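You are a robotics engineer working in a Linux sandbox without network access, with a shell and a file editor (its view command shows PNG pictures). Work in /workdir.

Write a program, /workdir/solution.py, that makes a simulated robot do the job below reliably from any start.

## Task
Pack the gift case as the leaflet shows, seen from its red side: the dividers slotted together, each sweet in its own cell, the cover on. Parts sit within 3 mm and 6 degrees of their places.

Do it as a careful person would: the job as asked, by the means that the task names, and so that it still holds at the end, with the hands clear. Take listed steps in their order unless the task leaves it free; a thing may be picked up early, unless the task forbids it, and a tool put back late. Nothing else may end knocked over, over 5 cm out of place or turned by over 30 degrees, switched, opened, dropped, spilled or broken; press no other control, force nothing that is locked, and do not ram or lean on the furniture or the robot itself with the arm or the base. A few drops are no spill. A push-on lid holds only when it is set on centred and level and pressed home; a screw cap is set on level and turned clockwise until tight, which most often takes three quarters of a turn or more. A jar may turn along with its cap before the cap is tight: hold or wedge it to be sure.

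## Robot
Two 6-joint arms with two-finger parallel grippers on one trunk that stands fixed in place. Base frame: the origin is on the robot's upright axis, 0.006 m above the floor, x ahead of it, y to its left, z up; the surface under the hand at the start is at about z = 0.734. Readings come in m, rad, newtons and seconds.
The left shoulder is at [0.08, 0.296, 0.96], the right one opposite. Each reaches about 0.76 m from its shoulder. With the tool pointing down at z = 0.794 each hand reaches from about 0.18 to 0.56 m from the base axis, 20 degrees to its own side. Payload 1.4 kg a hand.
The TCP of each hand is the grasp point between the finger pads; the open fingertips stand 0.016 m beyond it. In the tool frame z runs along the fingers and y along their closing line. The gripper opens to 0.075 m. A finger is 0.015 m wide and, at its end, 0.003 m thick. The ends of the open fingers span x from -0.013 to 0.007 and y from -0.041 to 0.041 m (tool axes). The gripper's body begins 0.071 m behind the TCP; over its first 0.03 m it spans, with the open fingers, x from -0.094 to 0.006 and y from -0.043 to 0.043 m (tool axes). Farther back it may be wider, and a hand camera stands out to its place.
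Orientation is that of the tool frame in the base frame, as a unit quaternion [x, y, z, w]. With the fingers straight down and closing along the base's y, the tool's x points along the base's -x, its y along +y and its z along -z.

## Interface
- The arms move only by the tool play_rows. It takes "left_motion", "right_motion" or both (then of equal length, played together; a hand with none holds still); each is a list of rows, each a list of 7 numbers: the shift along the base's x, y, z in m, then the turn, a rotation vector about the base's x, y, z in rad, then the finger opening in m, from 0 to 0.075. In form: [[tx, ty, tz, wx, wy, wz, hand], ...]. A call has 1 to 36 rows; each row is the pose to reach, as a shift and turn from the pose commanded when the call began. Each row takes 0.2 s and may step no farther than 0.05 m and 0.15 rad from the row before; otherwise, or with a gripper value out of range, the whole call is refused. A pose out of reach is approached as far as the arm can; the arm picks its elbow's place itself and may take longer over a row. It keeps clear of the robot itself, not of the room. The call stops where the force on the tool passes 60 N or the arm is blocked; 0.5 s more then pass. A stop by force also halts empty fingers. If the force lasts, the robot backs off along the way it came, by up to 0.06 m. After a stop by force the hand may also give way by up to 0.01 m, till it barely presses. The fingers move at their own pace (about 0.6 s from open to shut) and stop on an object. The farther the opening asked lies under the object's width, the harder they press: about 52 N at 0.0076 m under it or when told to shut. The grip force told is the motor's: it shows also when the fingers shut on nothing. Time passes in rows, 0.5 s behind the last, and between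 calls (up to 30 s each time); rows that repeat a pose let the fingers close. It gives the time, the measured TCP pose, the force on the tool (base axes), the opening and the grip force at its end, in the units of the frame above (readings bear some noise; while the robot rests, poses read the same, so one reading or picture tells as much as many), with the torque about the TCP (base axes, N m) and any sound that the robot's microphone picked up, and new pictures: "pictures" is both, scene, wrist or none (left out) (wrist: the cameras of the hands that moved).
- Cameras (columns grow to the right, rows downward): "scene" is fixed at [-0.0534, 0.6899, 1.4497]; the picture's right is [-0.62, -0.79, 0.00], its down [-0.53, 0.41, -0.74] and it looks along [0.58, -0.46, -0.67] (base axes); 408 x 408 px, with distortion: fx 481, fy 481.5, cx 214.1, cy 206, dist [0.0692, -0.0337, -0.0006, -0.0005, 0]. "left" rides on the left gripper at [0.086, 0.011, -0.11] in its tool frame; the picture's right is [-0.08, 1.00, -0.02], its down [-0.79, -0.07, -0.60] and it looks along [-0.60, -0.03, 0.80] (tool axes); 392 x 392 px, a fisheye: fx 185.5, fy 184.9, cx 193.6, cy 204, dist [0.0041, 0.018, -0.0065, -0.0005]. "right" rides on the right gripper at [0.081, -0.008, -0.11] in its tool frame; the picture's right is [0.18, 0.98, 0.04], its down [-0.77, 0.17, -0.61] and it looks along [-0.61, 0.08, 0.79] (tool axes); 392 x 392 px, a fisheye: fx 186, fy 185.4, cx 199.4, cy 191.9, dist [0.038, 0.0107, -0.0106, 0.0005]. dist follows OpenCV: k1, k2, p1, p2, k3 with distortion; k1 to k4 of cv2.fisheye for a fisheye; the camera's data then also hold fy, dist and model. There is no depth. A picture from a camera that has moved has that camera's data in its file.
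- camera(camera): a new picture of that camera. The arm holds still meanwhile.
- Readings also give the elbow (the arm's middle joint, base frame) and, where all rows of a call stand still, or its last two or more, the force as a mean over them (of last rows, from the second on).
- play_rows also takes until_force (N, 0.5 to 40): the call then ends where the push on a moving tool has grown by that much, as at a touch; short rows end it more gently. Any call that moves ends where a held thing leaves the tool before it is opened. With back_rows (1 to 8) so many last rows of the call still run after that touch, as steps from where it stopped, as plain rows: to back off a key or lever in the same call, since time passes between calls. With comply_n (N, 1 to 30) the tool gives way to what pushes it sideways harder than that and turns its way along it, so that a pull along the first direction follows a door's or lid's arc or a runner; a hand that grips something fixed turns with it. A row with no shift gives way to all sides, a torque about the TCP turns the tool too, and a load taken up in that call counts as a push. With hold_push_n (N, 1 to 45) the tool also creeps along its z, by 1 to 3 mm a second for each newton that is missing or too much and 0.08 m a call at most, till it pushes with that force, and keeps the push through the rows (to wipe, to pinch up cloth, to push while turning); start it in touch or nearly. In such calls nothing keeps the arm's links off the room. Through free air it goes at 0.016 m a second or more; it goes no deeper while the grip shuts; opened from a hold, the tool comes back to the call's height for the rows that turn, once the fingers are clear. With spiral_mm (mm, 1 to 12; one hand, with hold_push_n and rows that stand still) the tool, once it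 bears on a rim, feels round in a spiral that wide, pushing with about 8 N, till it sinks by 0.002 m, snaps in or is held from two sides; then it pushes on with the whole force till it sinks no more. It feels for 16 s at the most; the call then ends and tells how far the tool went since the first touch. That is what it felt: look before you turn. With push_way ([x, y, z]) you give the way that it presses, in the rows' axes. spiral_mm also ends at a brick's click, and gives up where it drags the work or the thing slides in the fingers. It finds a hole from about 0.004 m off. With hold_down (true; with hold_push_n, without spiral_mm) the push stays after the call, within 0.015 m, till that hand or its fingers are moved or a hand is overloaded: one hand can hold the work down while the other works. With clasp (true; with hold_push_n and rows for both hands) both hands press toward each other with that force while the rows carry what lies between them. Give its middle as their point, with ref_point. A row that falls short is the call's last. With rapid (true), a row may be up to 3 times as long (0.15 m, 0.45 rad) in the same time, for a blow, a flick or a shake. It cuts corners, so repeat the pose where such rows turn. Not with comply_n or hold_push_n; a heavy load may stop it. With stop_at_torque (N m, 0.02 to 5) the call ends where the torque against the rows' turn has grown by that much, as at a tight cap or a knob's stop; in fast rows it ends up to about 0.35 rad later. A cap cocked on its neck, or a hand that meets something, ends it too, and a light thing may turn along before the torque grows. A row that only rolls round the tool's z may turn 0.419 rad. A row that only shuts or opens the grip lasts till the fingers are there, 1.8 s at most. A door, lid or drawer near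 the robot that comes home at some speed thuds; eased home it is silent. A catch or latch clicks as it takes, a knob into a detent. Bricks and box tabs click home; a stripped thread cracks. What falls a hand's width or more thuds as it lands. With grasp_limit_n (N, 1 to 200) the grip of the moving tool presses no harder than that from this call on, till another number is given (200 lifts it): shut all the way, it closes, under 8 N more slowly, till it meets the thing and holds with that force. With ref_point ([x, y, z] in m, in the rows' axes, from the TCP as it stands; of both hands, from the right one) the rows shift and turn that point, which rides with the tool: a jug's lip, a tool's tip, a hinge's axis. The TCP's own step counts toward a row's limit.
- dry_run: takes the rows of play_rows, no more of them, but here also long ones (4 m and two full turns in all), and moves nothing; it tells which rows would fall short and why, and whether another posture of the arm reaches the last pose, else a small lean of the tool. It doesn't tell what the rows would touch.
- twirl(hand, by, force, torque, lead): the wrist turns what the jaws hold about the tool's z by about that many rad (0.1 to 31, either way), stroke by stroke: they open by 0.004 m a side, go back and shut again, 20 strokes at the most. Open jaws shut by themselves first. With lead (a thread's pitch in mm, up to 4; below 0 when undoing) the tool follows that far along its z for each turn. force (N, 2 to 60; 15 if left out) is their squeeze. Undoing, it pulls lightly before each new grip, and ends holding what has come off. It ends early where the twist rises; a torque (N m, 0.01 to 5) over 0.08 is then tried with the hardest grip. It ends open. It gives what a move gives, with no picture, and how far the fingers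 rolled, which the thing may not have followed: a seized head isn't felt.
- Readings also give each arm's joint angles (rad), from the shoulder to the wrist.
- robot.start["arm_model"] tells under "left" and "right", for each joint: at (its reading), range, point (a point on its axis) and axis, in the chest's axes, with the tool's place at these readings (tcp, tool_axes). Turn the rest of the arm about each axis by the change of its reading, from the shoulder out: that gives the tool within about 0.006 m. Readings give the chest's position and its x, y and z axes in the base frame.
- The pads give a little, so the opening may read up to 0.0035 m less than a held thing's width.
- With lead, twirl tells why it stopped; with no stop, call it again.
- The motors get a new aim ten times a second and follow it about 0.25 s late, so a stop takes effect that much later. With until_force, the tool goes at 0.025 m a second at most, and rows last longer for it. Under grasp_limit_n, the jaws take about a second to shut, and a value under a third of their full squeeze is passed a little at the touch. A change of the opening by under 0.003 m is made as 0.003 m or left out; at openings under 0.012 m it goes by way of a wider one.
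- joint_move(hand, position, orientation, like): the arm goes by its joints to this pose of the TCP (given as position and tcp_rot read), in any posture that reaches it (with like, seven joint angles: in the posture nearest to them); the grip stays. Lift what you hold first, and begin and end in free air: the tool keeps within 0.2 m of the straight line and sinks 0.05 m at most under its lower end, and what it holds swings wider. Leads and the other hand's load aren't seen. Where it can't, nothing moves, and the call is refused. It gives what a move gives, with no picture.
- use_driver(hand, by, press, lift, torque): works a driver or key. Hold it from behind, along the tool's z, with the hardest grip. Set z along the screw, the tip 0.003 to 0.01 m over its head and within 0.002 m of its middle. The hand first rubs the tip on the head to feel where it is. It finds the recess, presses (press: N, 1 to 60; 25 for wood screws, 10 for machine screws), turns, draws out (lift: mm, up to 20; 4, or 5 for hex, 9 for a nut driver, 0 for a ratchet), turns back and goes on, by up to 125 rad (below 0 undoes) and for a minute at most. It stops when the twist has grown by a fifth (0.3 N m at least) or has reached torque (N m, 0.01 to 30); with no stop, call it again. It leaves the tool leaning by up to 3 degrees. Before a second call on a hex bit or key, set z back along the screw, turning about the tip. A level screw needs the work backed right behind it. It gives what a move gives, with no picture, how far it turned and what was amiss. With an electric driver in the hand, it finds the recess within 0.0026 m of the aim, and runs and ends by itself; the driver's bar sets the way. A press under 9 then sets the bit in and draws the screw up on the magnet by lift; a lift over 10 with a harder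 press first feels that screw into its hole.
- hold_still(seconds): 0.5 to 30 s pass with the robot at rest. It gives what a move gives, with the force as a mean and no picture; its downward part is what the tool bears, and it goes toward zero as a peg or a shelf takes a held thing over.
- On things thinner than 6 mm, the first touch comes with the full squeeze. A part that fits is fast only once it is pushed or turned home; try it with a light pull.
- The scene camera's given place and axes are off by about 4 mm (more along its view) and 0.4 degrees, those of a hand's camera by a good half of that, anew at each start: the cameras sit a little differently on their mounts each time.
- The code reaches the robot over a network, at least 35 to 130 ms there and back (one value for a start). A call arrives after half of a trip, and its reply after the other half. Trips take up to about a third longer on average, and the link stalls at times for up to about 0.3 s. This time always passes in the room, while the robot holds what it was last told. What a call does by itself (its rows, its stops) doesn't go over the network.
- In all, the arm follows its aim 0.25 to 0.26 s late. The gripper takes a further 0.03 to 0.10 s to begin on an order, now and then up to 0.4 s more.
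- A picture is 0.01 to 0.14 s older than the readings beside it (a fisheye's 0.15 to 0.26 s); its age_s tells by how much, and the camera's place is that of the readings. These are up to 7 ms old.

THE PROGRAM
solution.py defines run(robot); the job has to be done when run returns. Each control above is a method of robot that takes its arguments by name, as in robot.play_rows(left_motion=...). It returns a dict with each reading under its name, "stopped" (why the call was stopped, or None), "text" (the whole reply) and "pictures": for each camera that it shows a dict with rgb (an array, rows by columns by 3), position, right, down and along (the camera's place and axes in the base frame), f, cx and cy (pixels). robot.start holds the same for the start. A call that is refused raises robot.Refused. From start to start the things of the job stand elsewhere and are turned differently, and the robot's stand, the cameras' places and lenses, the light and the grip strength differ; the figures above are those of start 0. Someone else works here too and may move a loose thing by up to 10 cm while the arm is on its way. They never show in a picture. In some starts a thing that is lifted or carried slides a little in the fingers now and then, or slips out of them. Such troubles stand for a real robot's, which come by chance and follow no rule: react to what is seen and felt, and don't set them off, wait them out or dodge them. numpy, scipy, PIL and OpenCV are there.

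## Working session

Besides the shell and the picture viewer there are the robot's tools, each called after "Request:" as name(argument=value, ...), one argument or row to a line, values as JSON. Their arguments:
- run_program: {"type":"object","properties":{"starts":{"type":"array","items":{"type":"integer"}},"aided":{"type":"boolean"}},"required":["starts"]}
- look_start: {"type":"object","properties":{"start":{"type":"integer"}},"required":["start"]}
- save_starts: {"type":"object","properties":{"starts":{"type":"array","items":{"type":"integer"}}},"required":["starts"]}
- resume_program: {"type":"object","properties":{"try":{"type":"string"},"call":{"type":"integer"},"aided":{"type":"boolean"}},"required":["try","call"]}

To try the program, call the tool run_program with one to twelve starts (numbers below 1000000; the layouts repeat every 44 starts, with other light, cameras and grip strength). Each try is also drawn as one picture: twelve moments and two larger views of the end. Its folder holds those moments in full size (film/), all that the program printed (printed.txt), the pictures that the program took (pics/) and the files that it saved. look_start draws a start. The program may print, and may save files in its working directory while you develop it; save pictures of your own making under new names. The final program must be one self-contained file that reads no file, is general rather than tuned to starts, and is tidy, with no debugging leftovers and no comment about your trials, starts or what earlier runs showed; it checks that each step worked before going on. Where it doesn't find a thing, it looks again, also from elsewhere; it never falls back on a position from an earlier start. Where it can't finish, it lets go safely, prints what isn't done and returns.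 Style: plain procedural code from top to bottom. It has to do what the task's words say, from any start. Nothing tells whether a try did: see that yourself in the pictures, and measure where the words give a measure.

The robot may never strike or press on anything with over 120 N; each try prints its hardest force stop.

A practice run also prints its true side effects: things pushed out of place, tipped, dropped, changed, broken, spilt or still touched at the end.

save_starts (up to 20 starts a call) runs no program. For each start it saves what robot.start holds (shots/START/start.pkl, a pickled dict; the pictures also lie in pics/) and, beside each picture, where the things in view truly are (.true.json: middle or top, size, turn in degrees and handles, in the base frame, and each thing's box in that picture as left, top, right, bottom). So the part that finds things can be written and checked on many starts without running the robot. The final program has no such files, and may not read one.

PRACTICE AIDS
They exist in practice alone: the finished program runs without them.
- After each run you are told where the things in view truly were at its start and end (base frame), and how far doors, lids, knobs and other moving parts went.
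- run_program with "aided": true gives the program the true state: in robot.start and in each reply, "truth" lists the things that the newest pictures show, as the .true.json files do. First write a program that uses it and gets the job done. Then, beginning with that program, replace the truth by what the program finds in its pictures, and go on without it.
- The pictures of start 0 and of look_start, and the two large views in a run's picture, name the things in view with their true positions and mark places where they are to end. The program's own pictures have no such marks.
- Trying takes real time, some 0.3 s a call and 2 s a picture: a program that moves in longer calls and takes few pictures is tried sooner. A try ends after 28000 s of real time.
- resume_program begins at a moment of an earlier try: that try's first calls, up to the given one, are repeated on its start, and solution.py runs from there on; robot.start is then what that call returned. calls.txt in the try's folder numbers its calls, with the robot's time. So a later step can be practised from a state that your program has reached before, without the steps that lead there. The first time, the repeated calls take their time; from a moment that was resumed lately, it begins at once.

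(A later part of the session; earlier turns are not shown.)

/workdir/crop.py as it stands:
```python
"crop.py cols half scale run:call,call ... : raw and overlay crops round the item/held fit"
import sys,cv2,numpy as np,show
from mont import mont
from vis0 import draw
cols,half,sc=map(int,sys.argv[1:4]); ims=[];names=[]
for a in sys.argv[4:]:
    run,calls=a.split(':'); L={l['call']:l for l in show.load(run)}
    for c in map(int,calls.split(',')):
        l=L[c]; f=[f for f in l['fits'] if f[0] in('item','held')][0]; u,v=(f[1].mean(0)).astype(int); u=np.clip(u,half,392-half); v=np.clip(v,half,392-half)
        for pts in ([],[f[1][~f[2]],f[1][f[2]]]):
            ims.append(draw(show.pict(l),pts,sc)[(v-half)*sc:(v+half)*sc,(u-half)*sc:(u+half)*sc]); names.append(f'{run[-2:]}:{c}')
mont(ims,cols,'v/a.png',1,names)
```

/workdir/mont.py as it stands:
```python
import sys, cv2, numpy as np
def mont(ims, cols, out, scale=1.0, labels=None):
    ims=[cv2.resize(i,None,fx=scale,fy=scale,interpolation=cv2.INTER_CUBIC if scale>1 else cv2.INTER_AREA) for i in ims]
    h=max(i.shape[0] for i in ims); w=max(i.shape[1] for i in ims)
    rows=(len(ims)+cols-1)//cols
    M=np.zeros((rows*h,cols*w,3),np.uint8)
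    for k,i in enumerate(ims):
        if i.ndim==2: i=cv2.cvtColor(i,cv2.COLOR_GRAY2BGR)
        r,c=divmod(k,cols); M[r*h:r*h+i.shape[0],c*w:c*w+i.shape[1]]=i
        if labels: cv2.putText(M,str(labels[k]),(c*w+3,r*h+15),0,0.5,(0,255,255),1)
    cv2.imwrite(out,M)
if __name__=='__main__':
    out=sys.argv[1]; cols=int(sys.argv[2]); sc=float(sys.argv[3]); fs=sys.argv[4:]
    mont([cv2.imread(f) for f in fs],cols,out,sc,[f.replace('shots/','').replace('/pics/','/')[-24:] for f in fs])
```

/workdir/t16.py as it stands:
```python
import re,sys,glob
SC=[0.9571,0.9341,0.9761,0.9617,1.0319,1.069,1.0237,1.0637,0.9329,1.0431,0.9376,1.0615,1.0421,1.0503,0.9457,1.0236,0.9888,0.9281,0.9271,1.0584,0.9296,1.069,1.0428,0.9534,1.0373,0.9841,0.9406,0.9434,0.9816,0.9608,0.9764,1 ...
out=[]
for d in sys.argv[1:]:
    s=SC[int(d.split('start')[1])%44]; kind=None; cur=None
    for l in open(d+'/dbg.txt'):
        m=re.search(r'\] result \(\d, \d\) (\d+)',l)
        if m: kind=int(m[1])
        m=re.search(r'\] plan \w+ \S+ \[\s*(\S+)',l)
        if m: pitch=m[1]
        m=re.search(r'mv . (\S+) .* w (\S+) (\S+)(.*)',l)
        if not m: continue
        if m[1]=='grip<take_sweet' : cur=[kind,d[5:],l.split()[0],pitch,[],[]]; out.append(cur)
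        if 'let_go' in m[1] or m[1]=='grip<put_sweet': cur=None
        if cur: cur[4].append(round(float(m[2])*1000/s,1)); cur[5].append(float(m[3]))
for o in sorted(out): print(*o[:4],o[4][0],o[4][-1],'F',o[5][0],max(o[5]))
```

```bash
cd /workdir && cat src/20_models.py
```

```text
# ---------------------------------------------------------------- shapes of the parts (mm, at size 1)

TABLE, WOOD, LINING, RED, GREEN, GOLD, RACK, FINGER, ANYTHING, OTHER = range(10)
BEEHIVE, PUNCH, JAM, RUM, MARZIPAN, BISCUIT, SEAL, BAND, CUP, CLUTTER = range(10, 20)

# Looks of each material against the table (see looks_of): on level faces, on upright faces, and how much they vary.
MATERIALS = np.array([[[0.04, -0.06, -0.3], [0.04, -0.06, -0.3], [0.08, 0.14, 0.9]],
                      [[0.18, -0.28, 0.05], [0.26, -0.5, -0.65], [0.1, 0.22, 0.3]],
                      [[0.05, -0.08, 0.0], [0.05, -0.08, 0.0], [0.07, 0.11, 0.3]],
                      [[1.0, -0.2, -0.9], [1.1, -0.3, -1.4], [0.45, 0.35, 0.3]],
                      [[-0.6, -0.28, -0.7], [-0.6, -0.45, -1.5], [0.4, 0.35, 0.3]],
                      [[0.2, -1.0, -0.1], [0.3, -1.5, -1.1], [0.15, 0.6, 0.3]],
                      [[0.27, -0.4, -0.2], [0.35, -0.6, -0.9], [0.16, 0.35, 0.3]],
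                      [[0.0, 0.0, -1.0], [0.0, 0.0, -1.0], [0.3, 0.3, 0.3]],
                      [[0.08, -0.15, 0.0], [0.08, -0.15, 0.0], [0.22, 0.3, 0.7]],
                      [[0.0, 0.0, 0.0], [0.0, 0.0, 0.0], [9, 9, 9]],
                      [[0.37, -0.85, -0.4], [0.37, -0.85, -0.4], [0.27, 1.0, 0.35]],
                      [[0.53, 0.27, 0.1], [0.53, 0.27, 0.1], [0.42, 0.5, 0.45]],
                      [[1.6, 0.3, -0.95], [1.6, 0.3, -0.95], [0.6, 0.5, 0.35]],
                      [[0.37, -0.4, -1.3], [0.37, -0.4, -1.3], [0.32, 0.75, 0.3]],
                      [[-0.22, -0.55, -0.1], [-0.22, -0.55, -0.1], [0.25, 0.7, 0.45]],
                      [[0.08, -0.12, 0.3], [0.08, -0.12, 0.3], [0.2, 0.2, 0.3]],
                      [[0.17, -1.2, -0.65], [0.17, -1.2, -0.65], [0.1, 0.6, 0.3]],
                      [[0.13, -0.6, -0.2], [0.13, -0.6, -0.2], [0.12, 0.5, 0.5]],
                      [[0.2, -0.3, -0.5], [0.2, -0.3, -0.5], [1.1, 1.1, 1.1]],
                      [[0.0, -0.3, -0.5], [0.0, -0.3, -0.5], [1.1, 1.1, 1.1]]])

CASE_INNER, CASE_OUTER, CASE_FLOOR, CASE_STEP, CASE_TOP = 82.9, 92.0, 5.8, 18.3, 27.1
CELL = 56.2
DIVIDER_LENGTH = {GREEN: 169.5, GOLD: 164.0, OTHER: 176.0}
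DIVIDER_HEIGHT, DIVIDER_THICKNESS, NOTCH = 20.2, 3.0, 4.0
DIVIDER_SEATS = [(GREEN, shift(CELL / 2, 0, CASE_FLOOR) @ spin("z", np.pi / 2)),
                 (GREEN, shift(-CELL / 2, 0, CASE_FLOOR) @ spin("z", np.pi / 2)),
                 (GOLD, shift(0, CELL / 2, CASE_FLOOR)), (GOLD, shift(0, -CELL / 2, CASE_FLOOR))]
TRAY_FLOOR, SWEET_RADIUS, SWEET_HEIGHT = 4.0, 17.9, 30.0
COVER_PLATE, COVER_TOP, KNOB, COVER_SEAT = 27.3, 47.3, 13.0, 19.2
RACK_SIZE, RACK_SLOTS, RACK_SEAT = (112.5, 201.0, 12.0), (-45.2, -15.1, 15.1, 45.2), 6.0
FINGERTIP = 16 * MM


def box(x, y, z):
    return np.array([[a, b, c] for a in x for b in y for c in z], float)


def lathe(profile, sides=16):
    """Corners of the round solid with this profile of radii and heights."""
    angles = np.arange(sides) * 2 * np.pi / sides
    return np.array([[r * np.cos(a), r * np.sin(a), z] for r, z in profile for a in angles])


def make_model(solids, spacing=4.0, around=TABLE):
    """Bounding planes and edge points of convex solids, each given as its corners and its material."""
    planes, points, tangents = [], [], []
    for corners, material in solids:
        sides = np.unique(ConvexHull(corners).equations.round(5), axis=0)
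        planes.append(sides * [1, 1, 1, MM])
        touches = (np.abs(corners @ sides[:, :3].T + sides[:, 3]) < 0.01).astype(int)
        for i, j in zip(*np.nonzero(np.triu(touches @ touches.T >= 2, 1))):
            edge = corners[j] - corners[i]
            count = int(np.linalg.norm(edge) / spacing) + 1 if material not in (ANYTHING, OTHER, CLUTTER) else 0
            points.append(corners[i] + (np.arange(count)[:, None] + 0.5) / max(count, 1) * edge)
            tangents.append(np.tile(unit(edge), (count, 1)))
    most = max(map(len, planes))
    points, first = np.unique(np.concatenate(points).round(3), axis=0, return_index=True)
    return {"planes": np.array([np.resize(p, (most, 4)) for p in planes]),
            "materials": np.array([material for _, material in solids]), "around": around,
            "points": points * MM, "tangents": np.concatenate(tangents)[first]}


def placed(solids, T):
    """The solids moved by a pose whose shift is in mm."""
    return [(carry(T, corners), material) for corners, material in solids]


def mitred_walls(profile, materials):
    wall = np.array([[-r, s * r, z] for r, z in profile for s in (1, -1)], float)
    return [(carry(spin("z", k * np.pi / 2), wall), material) for k, material in enumerate(materials)]


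def case_solids():
    """The case and the corner blocks that hold it: the origin is on the table, x points away from the red side."""
    rim = [(CASE_INNER, 3), (CASE_INNER, CASE_TOP), (86.6, CASE_TOP), (88, 25.1), (88, 3)]
    step = [(r, z) for r in (88, CASE_OUTER) for z in (CASE_FLOOR, CASE_STEP)]
    foot = [(r, z) for r in (88, CASE_OUTER) for z in (0, CASE_FLOOR)]
    solids = mitred_walls(rim, [WOOD] * 4) + mitred_walls(step, [RED] + [WOOD] * 3) + mitred_walls(foot, [WOOD] * 4)
    solids.append((box((-CASE_INNER, CASE_INNER), (-CASE_INNER, CASE_INNER), (0, CASE_FLOOR)), LINING))
    block = [(box((64, 106), (92, 106), (0, 10)), OTHER), (box((92, 106), (64, 106), (0, 10)), OTHER)]
    return solids + [solid for k in range(4) for solid in placed(block, spin("z", k * np.pi / 2))]


def divider_solids(material):
    """A divider along x, its origin in the middle of its lower edge; green is notched above, gold below."""
    end, half, thick = DIVIDER_LENGTH[material] / 2, DIVIDER_HEIGHT / 2, (-DIVIDER_THICKNESS / 2, DIVIDER_THICKNESS / 2)
    whole, notched = ((0, half), (half, 2 * half)) if material == GREEN else ((half, 2 * half), (0, half))
    near, far = (CELL - NOTCH) / 2, (CELL + NOTCH) / 2
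    pieces = [box(x, thick, notched) for x in ((-end, -far), (-near, near), (far, end))]
    return [(corners, material) for corners in pieces + [box((-end, end), thick, whole)]]


def slot_pose(slot):
    return shift(RACK_SLOTS[slot], 0, RACK_SEAT) @ spin("z", np.pi / 2)


def rack_solids():
    x, y, z = RACK_SIZE
    return [(box((-x / 2, x / 2), (-y / 2, y / 2), (0, z)), RACK)]


def sweet_solids(kind):
    """The part of a sweet that tells its kind, and its cup or base."""
    arc = np.radians([-25, 0, 20, 40, 60, 80])
    parts = {BEEHIVE: [([(17.8, 0), (17.5, 5), (15.6, 12), (11.8, 20), (7, 26), (3.5, 29.1)], BEEHIVE)],
             PUNCH: [([(15.6, 10), (15.6, 22), (14.1, 23.5)], PUNCH), ([(14.8, 0), (16.8, 10.7)], CUP)],
             JAM: [([(9.15, 15), (9.15, 21.5)], JAM), ([(17.05, 10.2), (17.05, 13)], JAM),
                   ([(16.2, 0), (17, 3), (17, 18.45), (15.95, 21.45)], CUP)],
             RUM: [(zip(13.6 * np.cos(arc), 14.8 + 14.3 * np.sin(arc)), RUM), ([(15, 0), (17.05, 13.8)], CUP)],
             MARZIPAN: [(zip(16.3 * np.cos(arc), 13.65 + 15.4 * np.sin(arc)), MARZIPAN), ([(15, 0), (17.9, 10.5)], CUP)]}[kind]
    return [(lathe(profile), material) for profile, material in parts]


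def cover_solids():
    """All that shows of the clear cover is the gold seal on its knob, and from outside the gold band round its top."""
    band = [(r, z) for r in (91.5, 92.1) for z in (COVER_PLATE - 6, COVER_PLATE + 0.05)]
    body, seal = box((-91.5, 91.5), (-91.5, 91.5), (0, COVER_PLATE)), lathe([(KNOB, COVER_TOP - 0.5), (KNOB, COVER_TOP)], 24)
    return mitred_walls(band, [BAND] * 4) + [(body, ANYTHING), (seal, SEAL)]


def fingertip_solids(opening):
    """The ends of both fingers in tool axes; the opening is in mm."""
    tip = np.r_[box((6, -4.4), (0, 2.65), [15]), box((6, -30), (0, 7.5), [-12])] + [0, opening / 2, 0]
    return [(tip * [1, s, 1], FINGER) for s in (1, -1)] + [(box((-40, 7), (-50, 50), (-14, -11.5)), OTHER)]


def hand_solids(opening):
    """Corners of the fingers and the gripper's body in tool axes (m)."""
    tip = [[6, 0, 16], [6, 3, 16], [-7, 0, 16], [-7, 3, 16]]
    waist = [[6, 1.5, -15], [6, 8, -15], [-36, 1.5, -15], [-36, 8, -15]]
    root = [[6, 4, -69], [6, 24, -49], [6, 24, -69], [-60, 3, -39], [-60, 18, -39], [-60, 4, -69], [-60, 24, -69]]
    finger = [np.array(tip + waist), np.array(waist + root), box((-95, -60), (4, 24), (-69, -48))]
    solids = [(part * MM + [0, opening / 2, 0]) * [1, s, 1] for part in finger for s in (1, -1)]
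    return solids + [box((-95, 6), (-50, 50), (-90, -63)) * MM, box((-75, -14), (-33, 33), (-190, -90)) * MM]
```

```bash
cd /workdir && sed -i "s/m\[1\]=='grip<take_sweet' /m[1] in ('grip<take_sweet','grip<seize') and kind /" t16.py && python3 t16.py runs/022_start* runs/017_start* | grep -E "^(11|14)"; grep -n "314\]" runs/022_start0/dbg.txt | cut -c1-1200; python3 crop.py 4 60 3 022_start0:307,311,319,322,356,363 022_start7:1 2>&1 | tail -3
```

```text
11 017_start0 [189] 28. 30.7 30.7 F 1.6 2.2
11 017_start0 [215] 28. 28.4 28.4 F 3.9 4.3
11 017_start7 [364] 36. 29.3 29.3 F 2.4 2.6
11 017_start7 [395] 36. 27.5 27.5 F 5.2 5.2
11 017_start7 [424] 36. 30.7 30.7 F 1.1 1.8
11 017_start7 [482] 40. 30.4 30.4 F 1.7 2.2
11 022_start0 [201] 28. 30.7 30.7 F 1.6 2.0
11 022_start0 [230] 28. 30.4 30.4 F 2.2 2.2
11 022_start0 [282] 24. 30.7 30.4 F 1.5 2.9
11 022_start2 [268] 44. 32.3 32.3 F 1.3 1.8
11 022_start2 [391] 36. 31.6 31.6 F 2.0 2.2
11 022_start2 [421] 32. 30.4 30.4 F 2.1 2.4
11 022_start2 [828] 32. 29.7 29.7 F 3.5 3.8
11 022_start2 [851] 32. 29.3 29.3 F 3.8 3.8
11 022_start20 [204] 28. 29.8 29.8 F 2.1 2.6
11 022_start20 [262] 28. 31.9 31.9 F 1.1 1.6
11 022_start25 [278] 36. 34.8 34.0 F 0.7 2.2
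11 022_start25 [309] 20. 30.7 30.7 F 4.9 4.9
11 022_start25 [561] 24. 32.2 32.2 F 2.9 3.2
11 022_start34 [199] 40. 32.5 32.5 F 1.3 1.8
11 022_start34 [271] 48. 32.9 32.9 F 0.7 1.5
11 022_start36 [197] 44. 32.9 32.9 F 1.7 2.0
11 022_start36 [271] 36. 32.6 28.7 F 2.1 2.1
11 022_start36 [288] 36. 33.2 33.2 F 1.9 2.3
11 022_start36 [312] 36. 30.9 30.9 F 3.3 3.8
11 022_start36 [768] 36. 30.9 30.9 F 3.4 4.0
11 022_start7 [217] 36. 28.6 28.6 F 4.7 4.7
11 022_start7 [279] 28. 32.9 32.2 F 0.9 1.8
11 022_start9 [225] 32. 32.7 32.7 F 1.7 1.7
11 022_start9 [257] 24. 32.8 32.8 F 1.1 1.5
11 022_start9 [315] 36. 32.7 32.7 F 0.9 1.6
14 017_start7 [514] 24. 30.4 30.4 F 4.0 4.7
14 022_start0 [314] 20. 30.4 30.4 F 0.1 0.2
14 022_start0 [359] 20. 30.4 30.4 F 0.0 0.2
14 022_start0 [408] 20. 29.5 29.5 F 0.0 0.1
14 022_start0 [451] 20. 30.4 30.4 F 0.0 0.2
14 022_start0 [499] 20. 30.4 30.4 F 0.1 0.2
14 022_start0 [548] 20. 30.4 30.4 F 0.0 0.1
14 022_start2 [447] 32. 33.4 33.4 F 3.4 3.7
14 022_start2 [477] 32. 34.5 34.5 F 1.3 1.4
14 022_start20 [296] 20. 34.3 34.3 F 1.1 1.7
14 022_start25 [503] 28. 34.8 34.8 F 3.6 3.6
14 022_start25 [536] 20. 34.3 34.3 F 0.8 1.4
14 022_start34 [298] 44. 33.6 33.6 F 3.0 3.8
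14 022_start34 [329] 20. 34.1 34.1 F 2.3 3.0
14 022_start36 [334] 32. 34.4 34.4 F 2.7 3.1
14 022_start36 [740] 32. 33.8 33.8 F 3.0 3.7
14 022_start7 [311] 24. 33.6 33.2 F 2.2 2.5
14 022_start9 [351] 20. 33.4 33.4 F 4.7 4.8
469:[314]   mv l grip<seize [339.4 323.2 760.6] lag [ 1.1 -0.5  1.1] [ 1 -4  1 -2 -2  0] F [1.4, 0.9, 0.4] w 0.0291 0.1 stopped in row 8 (left hand): the held thing left the tool; the commanded pose is now the measured one stopped in row 8 (left hand): the held thing left the tool; the commanded pose is now the measured one
    l=L[c]; f=[f for f in l['fits'] if f[0] in('item','held')][0]; u,v=(f[1].mean(0)).astype(int); u=np.clip(u,half,392-half); v=np.clip(v,half,392-half)
      ~^^^
KeyError: 1
```

```bash
cd /workdir && python3 crop.py 3 60 3 022_start0:307,311,319,350,353,356 2>&1 | tail -3;  python3 t16.py runs/00*_start* runs/01[0-6]_start* 2>&1 | grep -E "^(14)"
```

```text
(no output)
```

View /workdir/v/a.png

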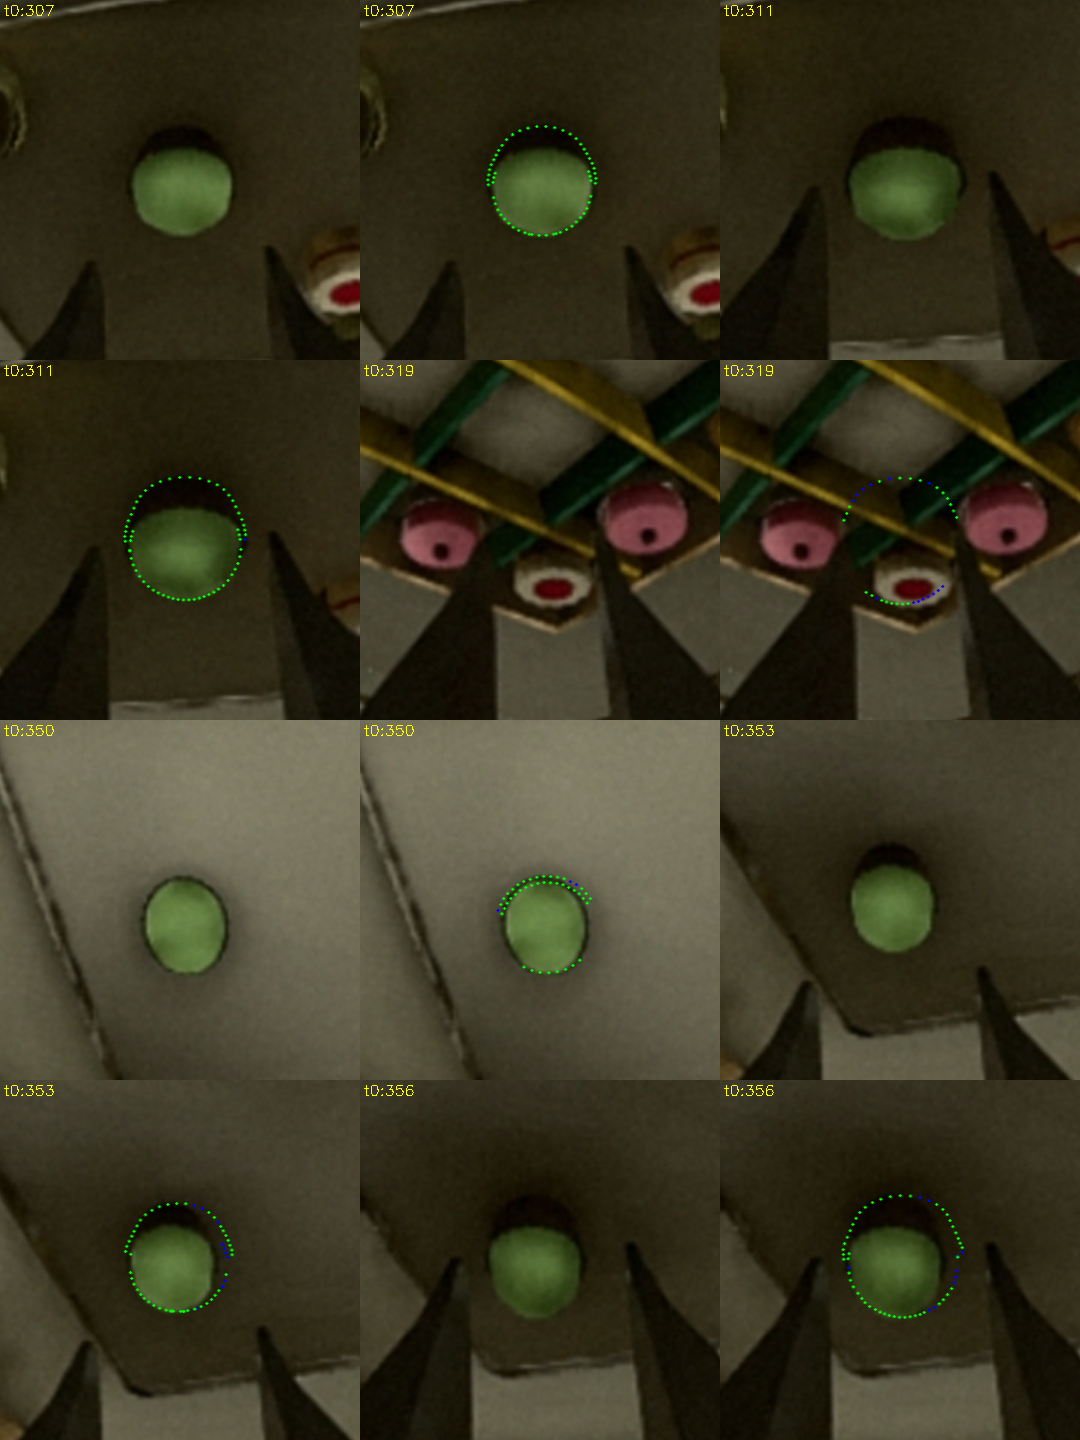

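```bash
cd /workdir && cat dbg.py res.py; cat runs/022_start*/dbg.txt | grep -oE " w 0\.0[0-9]+" | sort | uniq -c | awk '{printf "%s:%s ",$3,$1}'; echo;  python3 t16.py runs/022_start* | grep -E "^(10|12|13)" | awk '{printf "%s %s p%s w%s F%s/%s | ",$1,substr($2,10),$4,$5,$8,$9}'
```

```text
import pickle, copy, sys, time
np.set_printoptions(precision=2, suppress=True, linewidth=220)
DLOG = []; DMOV = []; DTXT = []; DSTATE = {"call": 0, "truth": {}, "t0": time.process_time()}
def SIX(T): return (to_six(T) * [1000, 1000, 1000, 57.3, 57.3, 57.3]).round(2)
def SAY(*a): DTXT.append(f'[{DSTATE["call"]}] ' + " ".join(f"{x:.4g}" if isinstance(x, float) else str(x) for x in a))
def DEBUG(job, *a):
    who = sys._getframe(1).f_code.co_name
    if who == "play":
        h, r, aim = a; f = sys._getframe(2); names = []
        while f and len(names) < 2: names.append(f.f_code.co_name); f = f.f_back
        DMOV.append((h, job[h]["joints"], joints_for(job[h]["links"], aim)[0], r[h + "_ft_force"], r[h + "_ft_torque"]))
        SAY("  mv", h[0], "<".join(names), (tool_pose(job, h)[:3, 3] * 1000).round(1), "lag", ((read_pose(r, h) - aim)[:3, 3] * 1000).round(1), ((job[h]["joints"] - joints_for(job[h]["links"], aim)[0]) * 1000).round().astype(int), "F", r[h + "_ft_force"], "w", r[h + "_grip_width"], r[h + "_gripper_force"], r["stopped"] or "", *[l for l in r["text"].split("\n") if not l.startswith(("left", "right", "chest", "clock", "truth"))])
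    elif who == "look":
        v = a[0]
        DLOG.append(dict(call=DSTATE["call"], who=sys._getframe(2).f_code.co_name, view={k: x for k, x in v.items() if k not in ("image", "looks", "free", "rgb")}, job=copy.deepcopy({k: x for k, x in job.items() if k not in ("robot", "views")}), truth=DSTATE.get("last"), fits=[]))
    elif len(a) == 4 and isinstance(a[1], dict) and "share" in a[1]:
        v, f, T0, thing = a
        SAY("  fit", thing, round(float(f["share"]), 2), len(f.get("near", [])), SIX(inverse(T0) @ f["pose"]))
        if "edges" in f and DLOG: DLOG[-1]["fits"].append((thing, project(v, carry(f["pose"], f["edges"]["points"])).astype(np.float32), f["near"] > 0.2, f["pose"], T0))
    else: SAY(*a)
class Spy:
    def __init__(s, r): s.r = r; s.start = r.start; s.Refused = r.Refused; s.note(r.start)
    def note(s, r):
        if r.get("truth"):
            DSTATE["last"] = r["truth"]
            for n in {t["name"] for t in r["truth"]}: DSTATE["truth"][n] = [t for t in r["truth"] if t["name"] == n]
    def __getattr__(s, n):
        def f(**k):
            DSTATE["call"] += 1; r = getattr(s.r, n)(**k); s.note(r); return r
        return f
_run = run
def run(robot):
    try: _run(Spy(robot))
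    finally:
        SAY("cpu", time.process_time() - DSTATE["t0"])
        open("dbg.txt", "w").write("\n".join(DTXT) + "\n"); pickle.dump(DLOG, open("log.pkl", "wb")); pickle.dump(DMOV, open("mov.pkl", "wb"))
def RESUME(robot,run,call):
    import pickle
    L=pickle.load(open(f'/workdir/runs/{run}/log.pkl','rb')); job=[l for l in L if l['call']==call][0]['job']; job['robot']=robot
    for l in L:
        if l['call']<=call and l['truth']: robot.note({'truth':l['truth']})
    for h in HANDS: job[h].setdefault('holding',job[h]['opening']==0)
    DSTATE['call']=call
    return job
def FINE(name):
    t=min(DSTATE['truth'][name],key=lambda t:abs(INCASE(t)).max()); c=TRUE('gift case')
    return INCASE(t).round(1),round(float(wrap(t['yaw']-c['yaw'],90)),1),t['tilt'],((np.array(t['foot_top_z'])-c['foot_top_z'][0])/(c['size'][0]/184)).round(1),(np.array(c['centre'])*1000).round(1)
0.0012:1 0.002:16 0.0022:119 0.0023:85 0.0024:43 0.0025:114 0.0026:145 0.0027:183 0.011:2 0.0113:8 0.0121:1 0.0125:94 0.0127:37 0.0129:19 0.013:6 0.0131:12 0.0132:6 0.0133:40 0.0134:45 0.0137:10 0.0196:12 0.0197:4 0.0198:49 0.0199:4 0.02:8 0.0201:5 0.0202:28 0.0203:4 0.0204:15 0.0205:24 0.0235:3 0.0249:4 0.0252:5 0.0269:3 0.0274:3 0.0277:14 0.0278:2 0.0282:8 0.0286:9 0.029:8 0.0291:80 0.0294:19 0.0297:23 0.0299:14 0.0302:5 0.0304:15 0.0308:12 0.0315:15 0.0316:17 0.0317:9 0.0319:54 0.0322:33 0.0325:15 0.0326:27 0.0328:13 0.033:14 0.0331:1 0.0332:17 0.0333:42 0.0334:28 0.0335:18 0.0336:22 0.0337:23 0.0338:6 0.0339:41 0.034:11 0.0341:99 0.0342:99 0.0344:11 0.0345:2 0.0346:36 0.0348:16 0.0349:41 0.035:1 0.0352:14 0.0353:8 0.0357:114 0.0359:30 0.0361:10 0.0363:7 0.0365:36 0.0367:9 0.0369:34 0.037:38 0.0372:29 0.0375:15 0.0376:34 0.0378:13 0.0381:36 0.0383:18 0.0384:10 0.0385:10 0.0386:19 0.0387:57 0.0389:116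 0.039:9 0.0391:15 0.0392:88 0.0394:48 0.0396:43 0.04:27 0.0408:11 0.041:60 0.0412:13 0.0414:27 0.0417:15 0.0418:75 0.0419:33 0.0422:18 0.0426:13 0.044:19 0.0442:32 0.0445:15 0.0447:5 0.0448:19 0.0449:4 0.045:6 0.0451:19 0.0452:6 0.0454:10 0.0458:28 0.0461:41 0.0462:16 0.0464:53 0.0466:23 0.0467:6 0.0468:21 0.0469:6 0.0471:7 0.0472:14 0.0475:21 0.0497:15 0.0498:34 0.0499:7 0.05:8 0.0501:17 0.0502:46 0.0503:5 0.0505:42 0.0509:15 0.0513:8 0.0745:5 0.0747:5 0.0749:186 0.075:97 0.0751:22 
10 0 p24. w34.1 F5.1/5.6 | 10 2 p36. w34.7 F2.1/2.8 | 10 2 p36. w34.7 F5.4/5.7 | 10 2 p36. w34.2 F5.3/5.3 | 10 2 p28. w34.7 F3.2/3.5 | 10 2 p28. w34.9 F5.1/5.3 | 10 2 p28. w34.9 F4.5/5.3 | 10 2 p28. w34.9 F5.1/5.5 | 10 20 p24. w34.6 F4.1/4.1 | 10 20 p20. w35.0 F3.1/3.2 | 10 20 p20. w34.6 F3.9/4.6 | 10 25 p44. w35.2 F5.8/6.4 | 10 25 p16. w34.0 F5.6/5.8 | 10 25 p16. w34.8 F3.6/4.2 | 10 25 p20. w34.8 F2.3/2.4 | 10 34 p48. w34.9 F5.2/6.2 | 10 34 p40. w34.5 F5.7/5.7 | 10 34 p20. w34.1 F5.5/6.0 | 10 36 p40. w34.4 F2.8/3.1 | 10 36 p24. w35.3 F1.7/2.1 | 10 7 p32. w35.3 F2.0/2.0 | 10 7 p24. w35.3 F1.6/2.2 | 10 9 p48. w34.2 F4.6/5.7 | 10 9 p40. w34.8 F4.8/5.5 | 12 0 p32. w34.5 F3.3/4.0 | 12 2 p44. w34.9 F2.4/2.6 | 12 2 p48. w34.5 F3.8/4.1 | 12 2 p48. w34.2 F5.0/5.6 | 12 2 p20. w34.9 F2.1/2.2 | 12 2 p-9.18 w2.7 F50.3/50.3 | 12 2 p-9.18 w2.7 F49.8/50.6 | 12 2 p-9.18 w2.7 F49.5/50.5 | 12 2 p-6.21 w25.5 F29.8/30.1 | 12 20 p36. w34.3 F3.5/3.6 | 12 20 p20. w34.0 F2.7/2.9 | 12 20 p-1.39 w2.7 F50.3/50.4 | 12 20 p-2.74 w25.3 F28.6/29.0 | 12 25 p32. w35.5 F1.4/2.4 | 12 25 p16. w34.8 F5.3/6.2 | 12 25 p20. w34.0 F5.7/6.3 | 12 25 p28. w35.2 F3.7/4.0 | 12 25 p-2.74 w25.6 F26.6/26.6 | 12 34 p32. w34.1 F5.5/5.5 | 12 34 p24. w34.1 F5.3/6.1 | 12 36 p48. w34.7 F2.7/2.7 | 12 36 p20. w34.7 F2.0/2.0 | 12 36 p20. w34.4 F2.7/3.1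 | 12 36 p-8. w2.7 F59.2/59.3 | 12 36 p-9.18 w2.7 F59.2/59.2 | 12 36 p-9.18 w2.7 F59.0/59.4 | 12 36 p-9.18 w2.7 F59.3/59.7 | 12 36 p-9.18 w2.7 F58.6/59.7 | 12 36 p-3.82 w25.7 F28.3/28.3 | 12 7 p44. w35.3 F1.1/1.6 | 12 7 p12. w34.7 F4.4/4.6 | 12 7 p-6.53 w25.8 F26.6/26.7 | 12 9 p24. w34.2 F5.0/5.4 | 12 9 p24. w34.2 F5.3/5.3 | 12 9 p24. w34.4 F5.3/5.4 | 12 9 p-3.3 w25.8 F29.4/29.4 | 13 2 p24. w34.0 F4.9/5.3 | 13 2 p24. w34.5 F1.7/2.6 | 13 2 p24. w34.2 F5.1/5.6 | 13 20 p20. w34.3 F4.4/5.2 | 13 20 p20. w34.6 F4.7/4.9 | 13 25 p36. w35.2 F5.1/5.3 | 13 25 p20. w35.5 F0.6/0.7 | 13 25 p40. w35.5 F2.3/2.8 | 13 34 p32. w35.5 F1.0/1.8 | 13 34 p24. w34.5 F5.4/5.7 | 13 34 p32. w35.3 F1.2/2.6 | 13 36 p28. w35.0 F3.5/3.7 | 13 36 p28. w35.6 F1.8/1.9 | 13 36 p28. w34.4 F1.1/1.5 | 13 7 p24. w34.3 F4.8/5.7 | 13 7 p28. w34.3 F6.1/6.1 | 13 7 p16. w34.7 F4.5/5.6 | 13 7 p12. w34.7 F4.9/5.5 | 13 9 p36. w34.4 F4.7/4.9 | 13 9 p20. w35.2 F4.8/6.1 | 13 9 p20. w34.2 F5.4/5.8 | 13 9 p32. w34.2 F4.8/5.4 | 
```

```bash
cd /workdir && cat > solution.py <<'E'
import numpy as np
def run(robot):
    def g(h,w,n=4,**k):
        r=robot.play_rows(**{h+'_motion':[[0,0,0,0,0,0,w/1000]]*n},**k); return round(r[h+'_grip_width']*1000,1)
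    for h in ('left','right'):
      for lim,wide in ((1,48),(1,39),(200,48)):
        out=[]
        for w in np.arange(35,32.9,-0.2):
            a=g(h,wide,grasp_limit_n=lim); out.append((round(float(w),1),g(h,w,8,grasp_limit_n=lim)))
        print(h,lim,wide,a,' '.join(f'{a}:{b}' for a,b in out))
      g(h,45); print([g(h,w,grasp_limit_n=1) for w in (40,39.5,39,38.5,38,37.5,37,36.5,36,35.5,35)])
E
```

```text
(no output)
```

Request:
run_program(
  starts=[0,7,34],
  aided=true,
)

```text
start 0: the program ran to its end; ended at 311 s after 156 calls; force stops 0; side effects: none; picture: runs/023_start0/film.png
truly, at the start (base frame, m): green divider middle [0.441, -0.13, 0.749], turned -83.0 degrees; gold divider middle [0.499, -0.123, 0.749], turned -83.0 degrees; green divider middle [0.47, -0.126, 0.749], turned -83.0 degrees; gold divider middle [0.528, -0.119, 0.749], turned -83.0 degrees; beehive sweet middle [0.296, 0.398, 0.752], turned 42.0 degrees; punch cake middle [0.481, 0.285, 0.751], turned 52.0 degrees; jam biscuit middle [0.392, 0.391, 0.749], turned -2.0 degrees; rum ball middle [0.312, 0.263, 0.752], turned 33.0 degrees; marzipan dome middle [0.342, 0.325, 0.752], turned 34.0 degrees; punch cake middle [0.37, 0.273, 0.751], turned -133.0 degrees; jam biscuit middle [0.454, 0.346, 0.749], turned 59.0 degrees; rum ball middle [0.458, 0.414, 0.752], turned 134.0 degrees; beehive sweet middle [0.402, 0.335, 0.752], turned 142.0 degrees; clear cover middle [0.68, -0.239, 0.756], turned 86.0 degrees; sweets tray middle [0.389, 0.344, 0.738], turned -82.0 degrees; divider rack middle [0.484, -0.125, 0.74], turned -83.0 degrees
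truly, at the end (base frame, m): green divider middle [0.441, -0.13, 0.749], turned -83.0 degrees; gold divider middle [0.499, -0.123, 0.749], turned -83.0 degrees; green divider middle [0.47, -0.126, 0.749], turned -83.0 degrees; gold divider middle [0.528, -0.119, 0.749], turned -83.0 degrees; beehive sweet middle [0.296, 0.398, 0.752], turned 42.0 degrees; punch cake middle [0.481, 0.285, 0.751], turned 52.0 degrees; jam biscuit middle [0.392, 0.391, 0.749], turned -2.0 degrees; rum ball middle [0.312, 0.263, 0.752], turned 33.0 degrees; marzipan dome middle [0.342, 0.325, 0.752], turned 34.0 degrees; punch cake middle [0.37, 0.273, 0.751], turned -133.0 degrees; jam biscuit middle [0.454, 0.346, 0.749], turned 59.0 degrees; rum ball middle [0.458, 0.414, 0.752], turned 134.0 degrees; beehive sweet middle [0.402, 0.335, 0.752], turned 142.0 degrees; clear cover middle [0.68, -0.239, 0.756], turned 86.0 degrees; sweets tray middle [0.389, 0.344, 0.738], turned -82.0 degrees; divider rack middle [0.484, -0.125, 0.74], turned -83.0 degrees
left 1 48 47.7 35.0:32.6 34.8:34.9 34.6:34.9 34.4:32.6 34.2:32.6 34.0:32.6 33.8:32.6 33.6:32.6 33.4:32.6 33.2:32.6 33.0:32.6
left 1 39 39.4 35.0:34.2 34.8:35.8 34.6:33.3 34.4:32.3 34.2:33.3 34.0:33.3 33.8:32.3 33.6:33.3 33.4:33.3 33.2:33.3 33.0:32.3
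left 200 48 48.3 35.0:35.2 34.8:35.2 34.6:34.2 34.4:34.2 34.2:34.2 34.0:34.2 33.8:34.2 33.6:33.3 33.4:33.3 33.2:33.3 33.0:33.3
[39.4, 39.4, 39.4, 36.2, 36.2, 36.2, 36.2, 36.2, 36.2, 36.2, 33.3]
right 1 48 47.7 35.0:32.6 34.8:32.6 34.6:32.6 34.4:32.6 34.2:32.6 34.0:32.6 33.8:32.6 33.6:34.6 33.4:31.7 33.2:32.6 33.0:32.6
right 1 39 39.0 35.0:35.8 34.8:32.6 34.6:34.9 34.4:32.6 34.2:32.6 34.0:31.7 33.8:33.0 33.6:33.0 33.4:32.0 33.2:32.0 33.0:32.6
right 200 48 47.7 35.0:34.9 34.8:34.9 34.6:34.9 34.4:34.9 34.2:33.9 34.0:33.9 33.8:33.9 33.6:33.9 33.4:33.9 33.2:32.6 33.0:32.6
[38.7, 38.7, 38.7, 38.7, 38.7, 35.8, 35.8, 35.8, 35.8, 35.8, 33.0]

start 7: the program ran to its end; ended at 308 s after 156 calls; force stops 0; side effects: none; picture: runs/023_start7/film.png
truly, at the start (base frame, m): green divider middle [0.435, -0.165, 0.751], turned -73.0 degrees; gold divider middle [0.496, -0.147, 0.751], turned -73.0 degrees; green divider middle [0.466, -0.156, 0.751], turned -73.0 degrees; gold divider middle [0.527, -0.138, 0.751], turned -73.0 degrees; beehive sweet middle [0.589, 0.484, 0.754], turned 118.0 degrees; punch cake middle [0.565, 0.294, 0.753], turned 136.0 degrees; jam biscuit middle [0.485, 0.36, 0.75], turned -79.0 degrees; rum ball middle [0.608, 0.339, 0.754], turned -33.0 degrees; marzipan dome middle [0.52, 0.496, 0.753], turned -108.0 degrees; punch cake middle [0.47, 0.452, 0.753], turned 14.0 degrees; jam biscuit middle [0.44, 0.408, 0.75], turned 146.0 degrees; rum ball middle [0.637, 0.391, 0.754], turned -64.0 degrees; beehive sweet middle [0.542, 0.386, 0.754], turned 44.0 degrees; clear cover middle [0.75, -0.217, 0.759], turned -78.0 degrees; divider rack middle [0.481, -0.152, 0.741], turned -73.0 degrees; gift case middle [0.583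, 0.099, 0.749], turned -87.0 degrees
truly, at the end (base frame, m): green divider middle [0.435, -0.165, 0.751], turned -73.0 degrees; gold divider middle [0.496, -0.147, 0.751], turned -73.0 degrees; green divider middle [0.466, -0.156, 0.751], turned -73.0 degrees; gold divider middle [0.527, -0.138, 0.751], turned -73.0 degrees; beehive sweet middle [0.589, 0.484, 0.754], turned 118.0 degrees; punch cake middle [0.565, 0.294, 0.753], turned 136.0 degrees; jam biscuit middle [0.485, 0.36, 0.75], turned -79.0 degrees; rum ball middle [0.608, 0.339, 0.754], turned -33.0 degrees; marzipan dome middle [0.52, 0.496, 0.753], turned -108.0 degrees; punch cake middle [0.47, 0.452, 0.753], turned 14.0 degrees; jam biscuit middle [0.44, 0.408, 0.75], turned 146.0 degrees; rum ball middle [0.637, 0.391, 0.754], turned -64.0 degrees; beehive sweet middle [0.542, 0.386, 0.754], turned 44.0 degrees; clear cover middle [0.75, -0.217, 0.759], turned -78.0 degrees; divider rack middle [0.481, -0.152, 0.741], turned -73.0 degrees; gift case middle [0.583, 0.099, 0.749], turned -87.0 degrees
left 1 48 47.9 35.0:33.1 34.8:33.1 34.6:33.1 34.4:33.1 34.2:31.9 34.0:31.9 33.8:33.1 33.6:33.1 33.4:33.1 33.2:33.1 33.0:33.1
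left 1 39 38.4 35.0:32.7 34.8:32.7 34.6:33.4 34.4:32.3 34.2:33.4 34.0:33.4 33.8:33.4 33.6:33.4 33.4:33.4 33.2:32.7 33.0:32.7
left 200 48 47.5 35.0:34.6 34.8:34.6 34.6:34.6 34.4:34.6 34.2:34.6 34.0:33.4 33.8:33.4 33.6:33.4 33.4:33.4 33.2:33.4 33.0:32.7
[38.4, 38.4, 38.4, 38.4, 38.4, 37.6, 35.3, 35.3, 35.3, 35.3, 35.3]
right 1 48 48.3 35.0:35.0 34.8:33.1 34.6:33.1 34.4:33.1 34.2:33.1 34.0:33.1 33.8:33.1 33.6:33.1 33.4:31.9 33.2:33.1 33.0:33.1
right 1 39 39.1 35.0:35.0 34.8:33.1 34.6:33.1 34.4:33.1 34.2:33.1 34.0:32.3 33.8:33.1 33.6:32.3 33.4:33.1 33.2:33.1 33.0:33.1
right 200 48 48.3 35.0:35.3 34.8:35.3 34.6:34.2 34.4:34.2 34.2:34.2 34.0:34.2 33.8:34.2 33.6:33.1 33.4:33.1 33.2:33.1 33.0:33.1
[39.1, 39.1, 39.1, 39.1, 36.1, 36.1, 36.1, 36.1, 36.1, 35.7, 36.1]

start 34: the program ran to its end; ended at 314 s after 156 calls; force stops 0; side effects: none; picture: runs/023_start34/film.png
truly, at the start (base frame, m): green divider middle [0.374, -0.379, 0.755], turned -76.0 degrees; gold divider middle [0.436, -0.364, 0.755], turned -76.0 degrees; green divider middle [0.405, -0.371, 0.755], turned -76.0 degrees; gold divider middle [0.466, -0.356, 0.755], turned -76.0 degrees; beehive sweet middle [0.578, 0.238, 0.758], turned -119.0 degrees; punch cake middle [0.588, 0.134, 0.757], turned 138.0 degrees; jam biscuit middle [0.509, 0.23, 0.755], turned 29.0 degrees; rum ball middle [0.639, 0.155, 0.758], turned -43.0 degrees; marzipan dome middle [0.663, 0.111, 0.757], turned 77.0 degrees; punch cake middle [0.487, 0.159, 0.757], turned 103.0 degrees; jam biscuit middle [0.525, 0.084, 0.755], turned 50.0 degrees; rum ball middle [0.637, 0.269, 0.758], turned 26.0 degrees; beehive sweet middle [0.552, 0.187, 0.758], turned -85.0 degrees; clear cover middle [0.63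, -0.348, 0.763], turned -90.0 degrees; divider rack middle [0.42, -0.367, 0.745], turned -76.0 degrees; gift case middle [0.549, -0.113, 0.753], turned -93.0 degrees
truly, at the end (base frame, m): green divider middle [0.374, -0.379, 0.755], turned -76.0 degrees; gold divider middle [0.436, -0.364, 0.755], turned -76.0 degrees; green divider middle [0.405, -0.371, 0.755], turned -76.0 degrees; gold divider middle [0.466, -0.356, 0.755], turned -76.0 degrees; beehive sweet middle [0.578, 0.238, 0.758], turned -119.0 degrees; punch cake middle [0.588, 0.134, 0.757], turned 138.0 degrees; jam biscuit middle [0.509, 0.23, 0.755], turned 29.0 degrees; rum ball middle [0.639, 0.155, 0.758], turned -43.0 degrees; marzipan dome middle [0.663, 0.111, 0.757], turned 77.0 degrees; punch cake middle [0.487, 0.159, 0.757], turned 103.0 degrees; jam biscuit middle [0.525, 0.084, 0.755], turned 50.0 degrees; rum ball middle [0.637, 0.269, 0.758], turned 26.0 degrees; beehive sweet middle [0.552, 0.187, 0.758], turned -85.0 degrees; clear cover middle [0.63, -0.348, 0.763], turned -90.0 degrees; divider rack middle [0.42, -0.367, 0.745], turned -76.0 degrees; gift case middle [0.549, -0.113, 0.753], turned -93.0 degrees
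left 1 48 48.3 35.0:33.1 34.8:32.9 34.6:33.4 34.4:33.4 34.2:33.4 34.0:33.4 33.8:33.4 33.6:33.3 33.4:33.3 33.2:33.3 33.0:32.1
left 1 39 38.6 35.0:33.3 34.8:33.3 34.6:35.2 34.4:33.3 34.2:34.0 34.0:33.1 33.8:31.9 33.6:32.5 33.4:32.5 33.2:31.5 33.0:32.5
left 200 48 48.5 35.0:35.5 34.8:34.6 34.6:34.6 34.4:34.6 34.2:34.6 34.0:34.6 33.8:33.4 33.6:33.4 33.4:33.4 33.2:33.4 33.0:33.4
[39.3, 39.3, 39.3, 39.3, 36.5, 36.5, 36.5, 36.5, 36.5, 36.3, 33.3]
right 1 48 47.7 35.0:32.9 34.8:32.7 34.6:35.7 34.4:32.7 34.2:32.7 34.0:32.7 33.8:32.7 33.6:32.7 33.4:32.7 33.2:32.7 33.0:32.7
right 1 39 38.6 35.0:35.7 34.8:34.8 34.6:35.7 34.4:32.7 34.2:32.7 34.0:32.7 33.8:32.7 33.6:32.7 33.4:32.5 33.2:31.5 33.0:32.5
right 200 48 48.5 35.0:35.3 34.8:34.4 34.6:34.4 34.4:34.4 34.2:34.4 34.0:34.4 33.8:33.4 33.6:33.4 33.4:33.4 33.2:33.4 33.0:33.4
[39.3, 39.3, 39.3, 39.3, 36.5, 36.5, 36.5, 36.5, 36.5, 36.5, 33.4]
```

```bash
cd /workdir && python3 t16.py runs/022_start0 runs/022_start20 | awk '{print $1,$2,$3,$5,$8}' | tr '\n' '|'; cat > solution.py <<'E'
import numpy as np
def run(robot):
    h=min(('left','right'),key=lambda h:robot.start[h+'_position'][2]); s=robot.start[h+'_grip_width']*1000/48
    def g(ws,**k):
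        r=robot.play_rows(**{h+'_motion':[[0,0,0,0,0,0,w/1000] for w in ws]},**k); return round(r[h+'_grip_width']*1000,1),r[h+'_gripper_force'],'X' if r['stopped'] else ''
    for w in np.arange(37.5*s,27*s,-0.55):
        g([w+5],grasp_limit_n=200); print(round(w,1),*g([w]*3),end=' | ')
    g([45*s])
E
```

```text
10 022_start0 [253] 34.1 5.1|10 022_start20 [236] 34.6 4.1|10 022_start20 [369] 35.0 3.1|10 022_start20 [402] 34.6 3.9|11 022_start0 [201] 30.7 1.6|11 022_start0 [230] 30.4 2.2|11 022_start0 [282] 30.7 1.5|11 022_start20 [204] 29.8 2.1|11 022_start20 [262] 31.9 1.1|12 022_start0 [170] 34.5 3.3|12 022_start20 [177] 34.3 3.5|12 022_start20 [454] 34.0 2.7|12 022_start20 [490] 2.7 50.3|12 022_start20 [539] 25.3 28.6|13 022_start20 [337] 34.3 4.4|13 022_start20 [427] 34.6 4.7|14 022_start0 [314] 30.4 0.1|14 022_start0 [359] 30.4 0.0|14 022_start0 [408] 29.5 0.0|14 022_start0 [451] 30.4 0.0|14 022_start0 [499] 30.4 0.1|14 022_start0 [548] 30.4 0.0|14 022_start20 [296] 34.3 1.1|
```

Request:
resume_program(
  try="022_start0",
  call=313,
  aided=true,
)

```text
start 0: the program ran to its end; ended at 631 s after 39 calls; force stops 0; side effects: sweet marzipan broken; the hand isn't clear of sweet marzipan; picture: runs/024_start0/film.png
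truly, at the start (base frame, m): green divider middle [0.441, -0.13, 0.749], turned -83.0 degrees; gold divider middle [0.499, -0.123, 0.749], turned -83.0 degrees; green divider middle [0.47, -0.126, 0.749], turned -83.0 degrees; gold divider middle [0.528, -0.119, 0.749], turned -83.0 degrees; beehive sweet middle [0.296, 0.398, 0.752], turned 42.0 degrees; punch cake middle [0.481, 0.285, 0.751], turned 52.0 degrees; jam biscuit middle [0.392, 0.391, 0.749], turned -2.0 degrees; rum ball middle [0.312, 0.263, 0.752], turned 33.0 degrees; marzipan dome middle [0.342, 0.325, 0.752], turned 34.0 degrees; punch cake middle [0.37, 0.273, 0.751], turned -133.0 degrees; jam biscuit middle [0.454, 0.346, 0.749], turned 59.0 degrees; rum ball middle [0.458, 0.414, 0.752], turned 134.0 degrees; beehive sweet middle [0.402, 0.335, 0.752], turned 142.0 degrees; clear cover middle [0.68, -0.239, 0.756], turned 86.0 degrees; sweets tray middle [0.389, 0.344, 0.738], turned -82.0 degrees; divider rack middle [0.484, -0.125, 0.74], turned -83.0 degrees
truly, at the end (base frame, m): green divider middle [0.571, 0.092, 0.748], turned -84.0 degrees; gold divider middle [0.541, 0.115, 0.748], turned 7.0 degrees; green divider middle [0.517, 0.085, 0.748], turned -84.0 degrees; gold divider middle [0.547, 0.062, 0.748], turned -173.0 degrees; beehive sweet middle [0.296, 0.398, 0.752], turned 42.0 degrees; punch cake middle [0.598, 0.095, 0.752], turned 14.0 degrees; jam biscuit middle [0.392, 0.391, 0.749], turned -2.0 degrees; rum ball middle [0.312, 0.263, 0.752], turned 33.0 degrees; marzipan dome middle [0.342, 0.325, 0.752], turned 34.0 degrees; punch cake middle [0.55, 0.036, 0.752], turned -163.0 degrees; jam biscuit middle [0.604, 0.042, 0.75], turned 22.0 degrees; rum ball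 middle [0.458, 0.414, 0.752], turned 134.0 degrees; beehive sweet middle [0.592, 0.148, 0.753], turned 97.0 degrees; clear cover middle [0.68, -0.239, 0.756], turned 86.0 degrees; sweets tray middle [0.389, 0.344, 0.738], turned -82.0 degrees; gift case middle [0.544, 0.089, 0.747], turned -84.0 degrees
36.0 36.2 0.0  | 35.5 35.2 0.0  | 34.9 35.2 0.0  | 34.4 34.2 0.1  | 33.8 34.2 0.1  | 33.3 33.3 0.8  | 32.7 32.6 1.8 X | 32.2 32.0 2.7 X | 31.6 31.7 3.1 X | 31.1 31.4 3.4  | 30.5 31.4 4.2  | 30.0 29.4 0.5 X | 29.4 29.4 0.0  | 28.9 28.5 0.0  | 28.3 28.5 0.0  | 27.8 27.8 0.4  | 27.2 25.6 3.7  | 26.7 26.6 1.7 X | 26.1 26.2 2.3 X |
```

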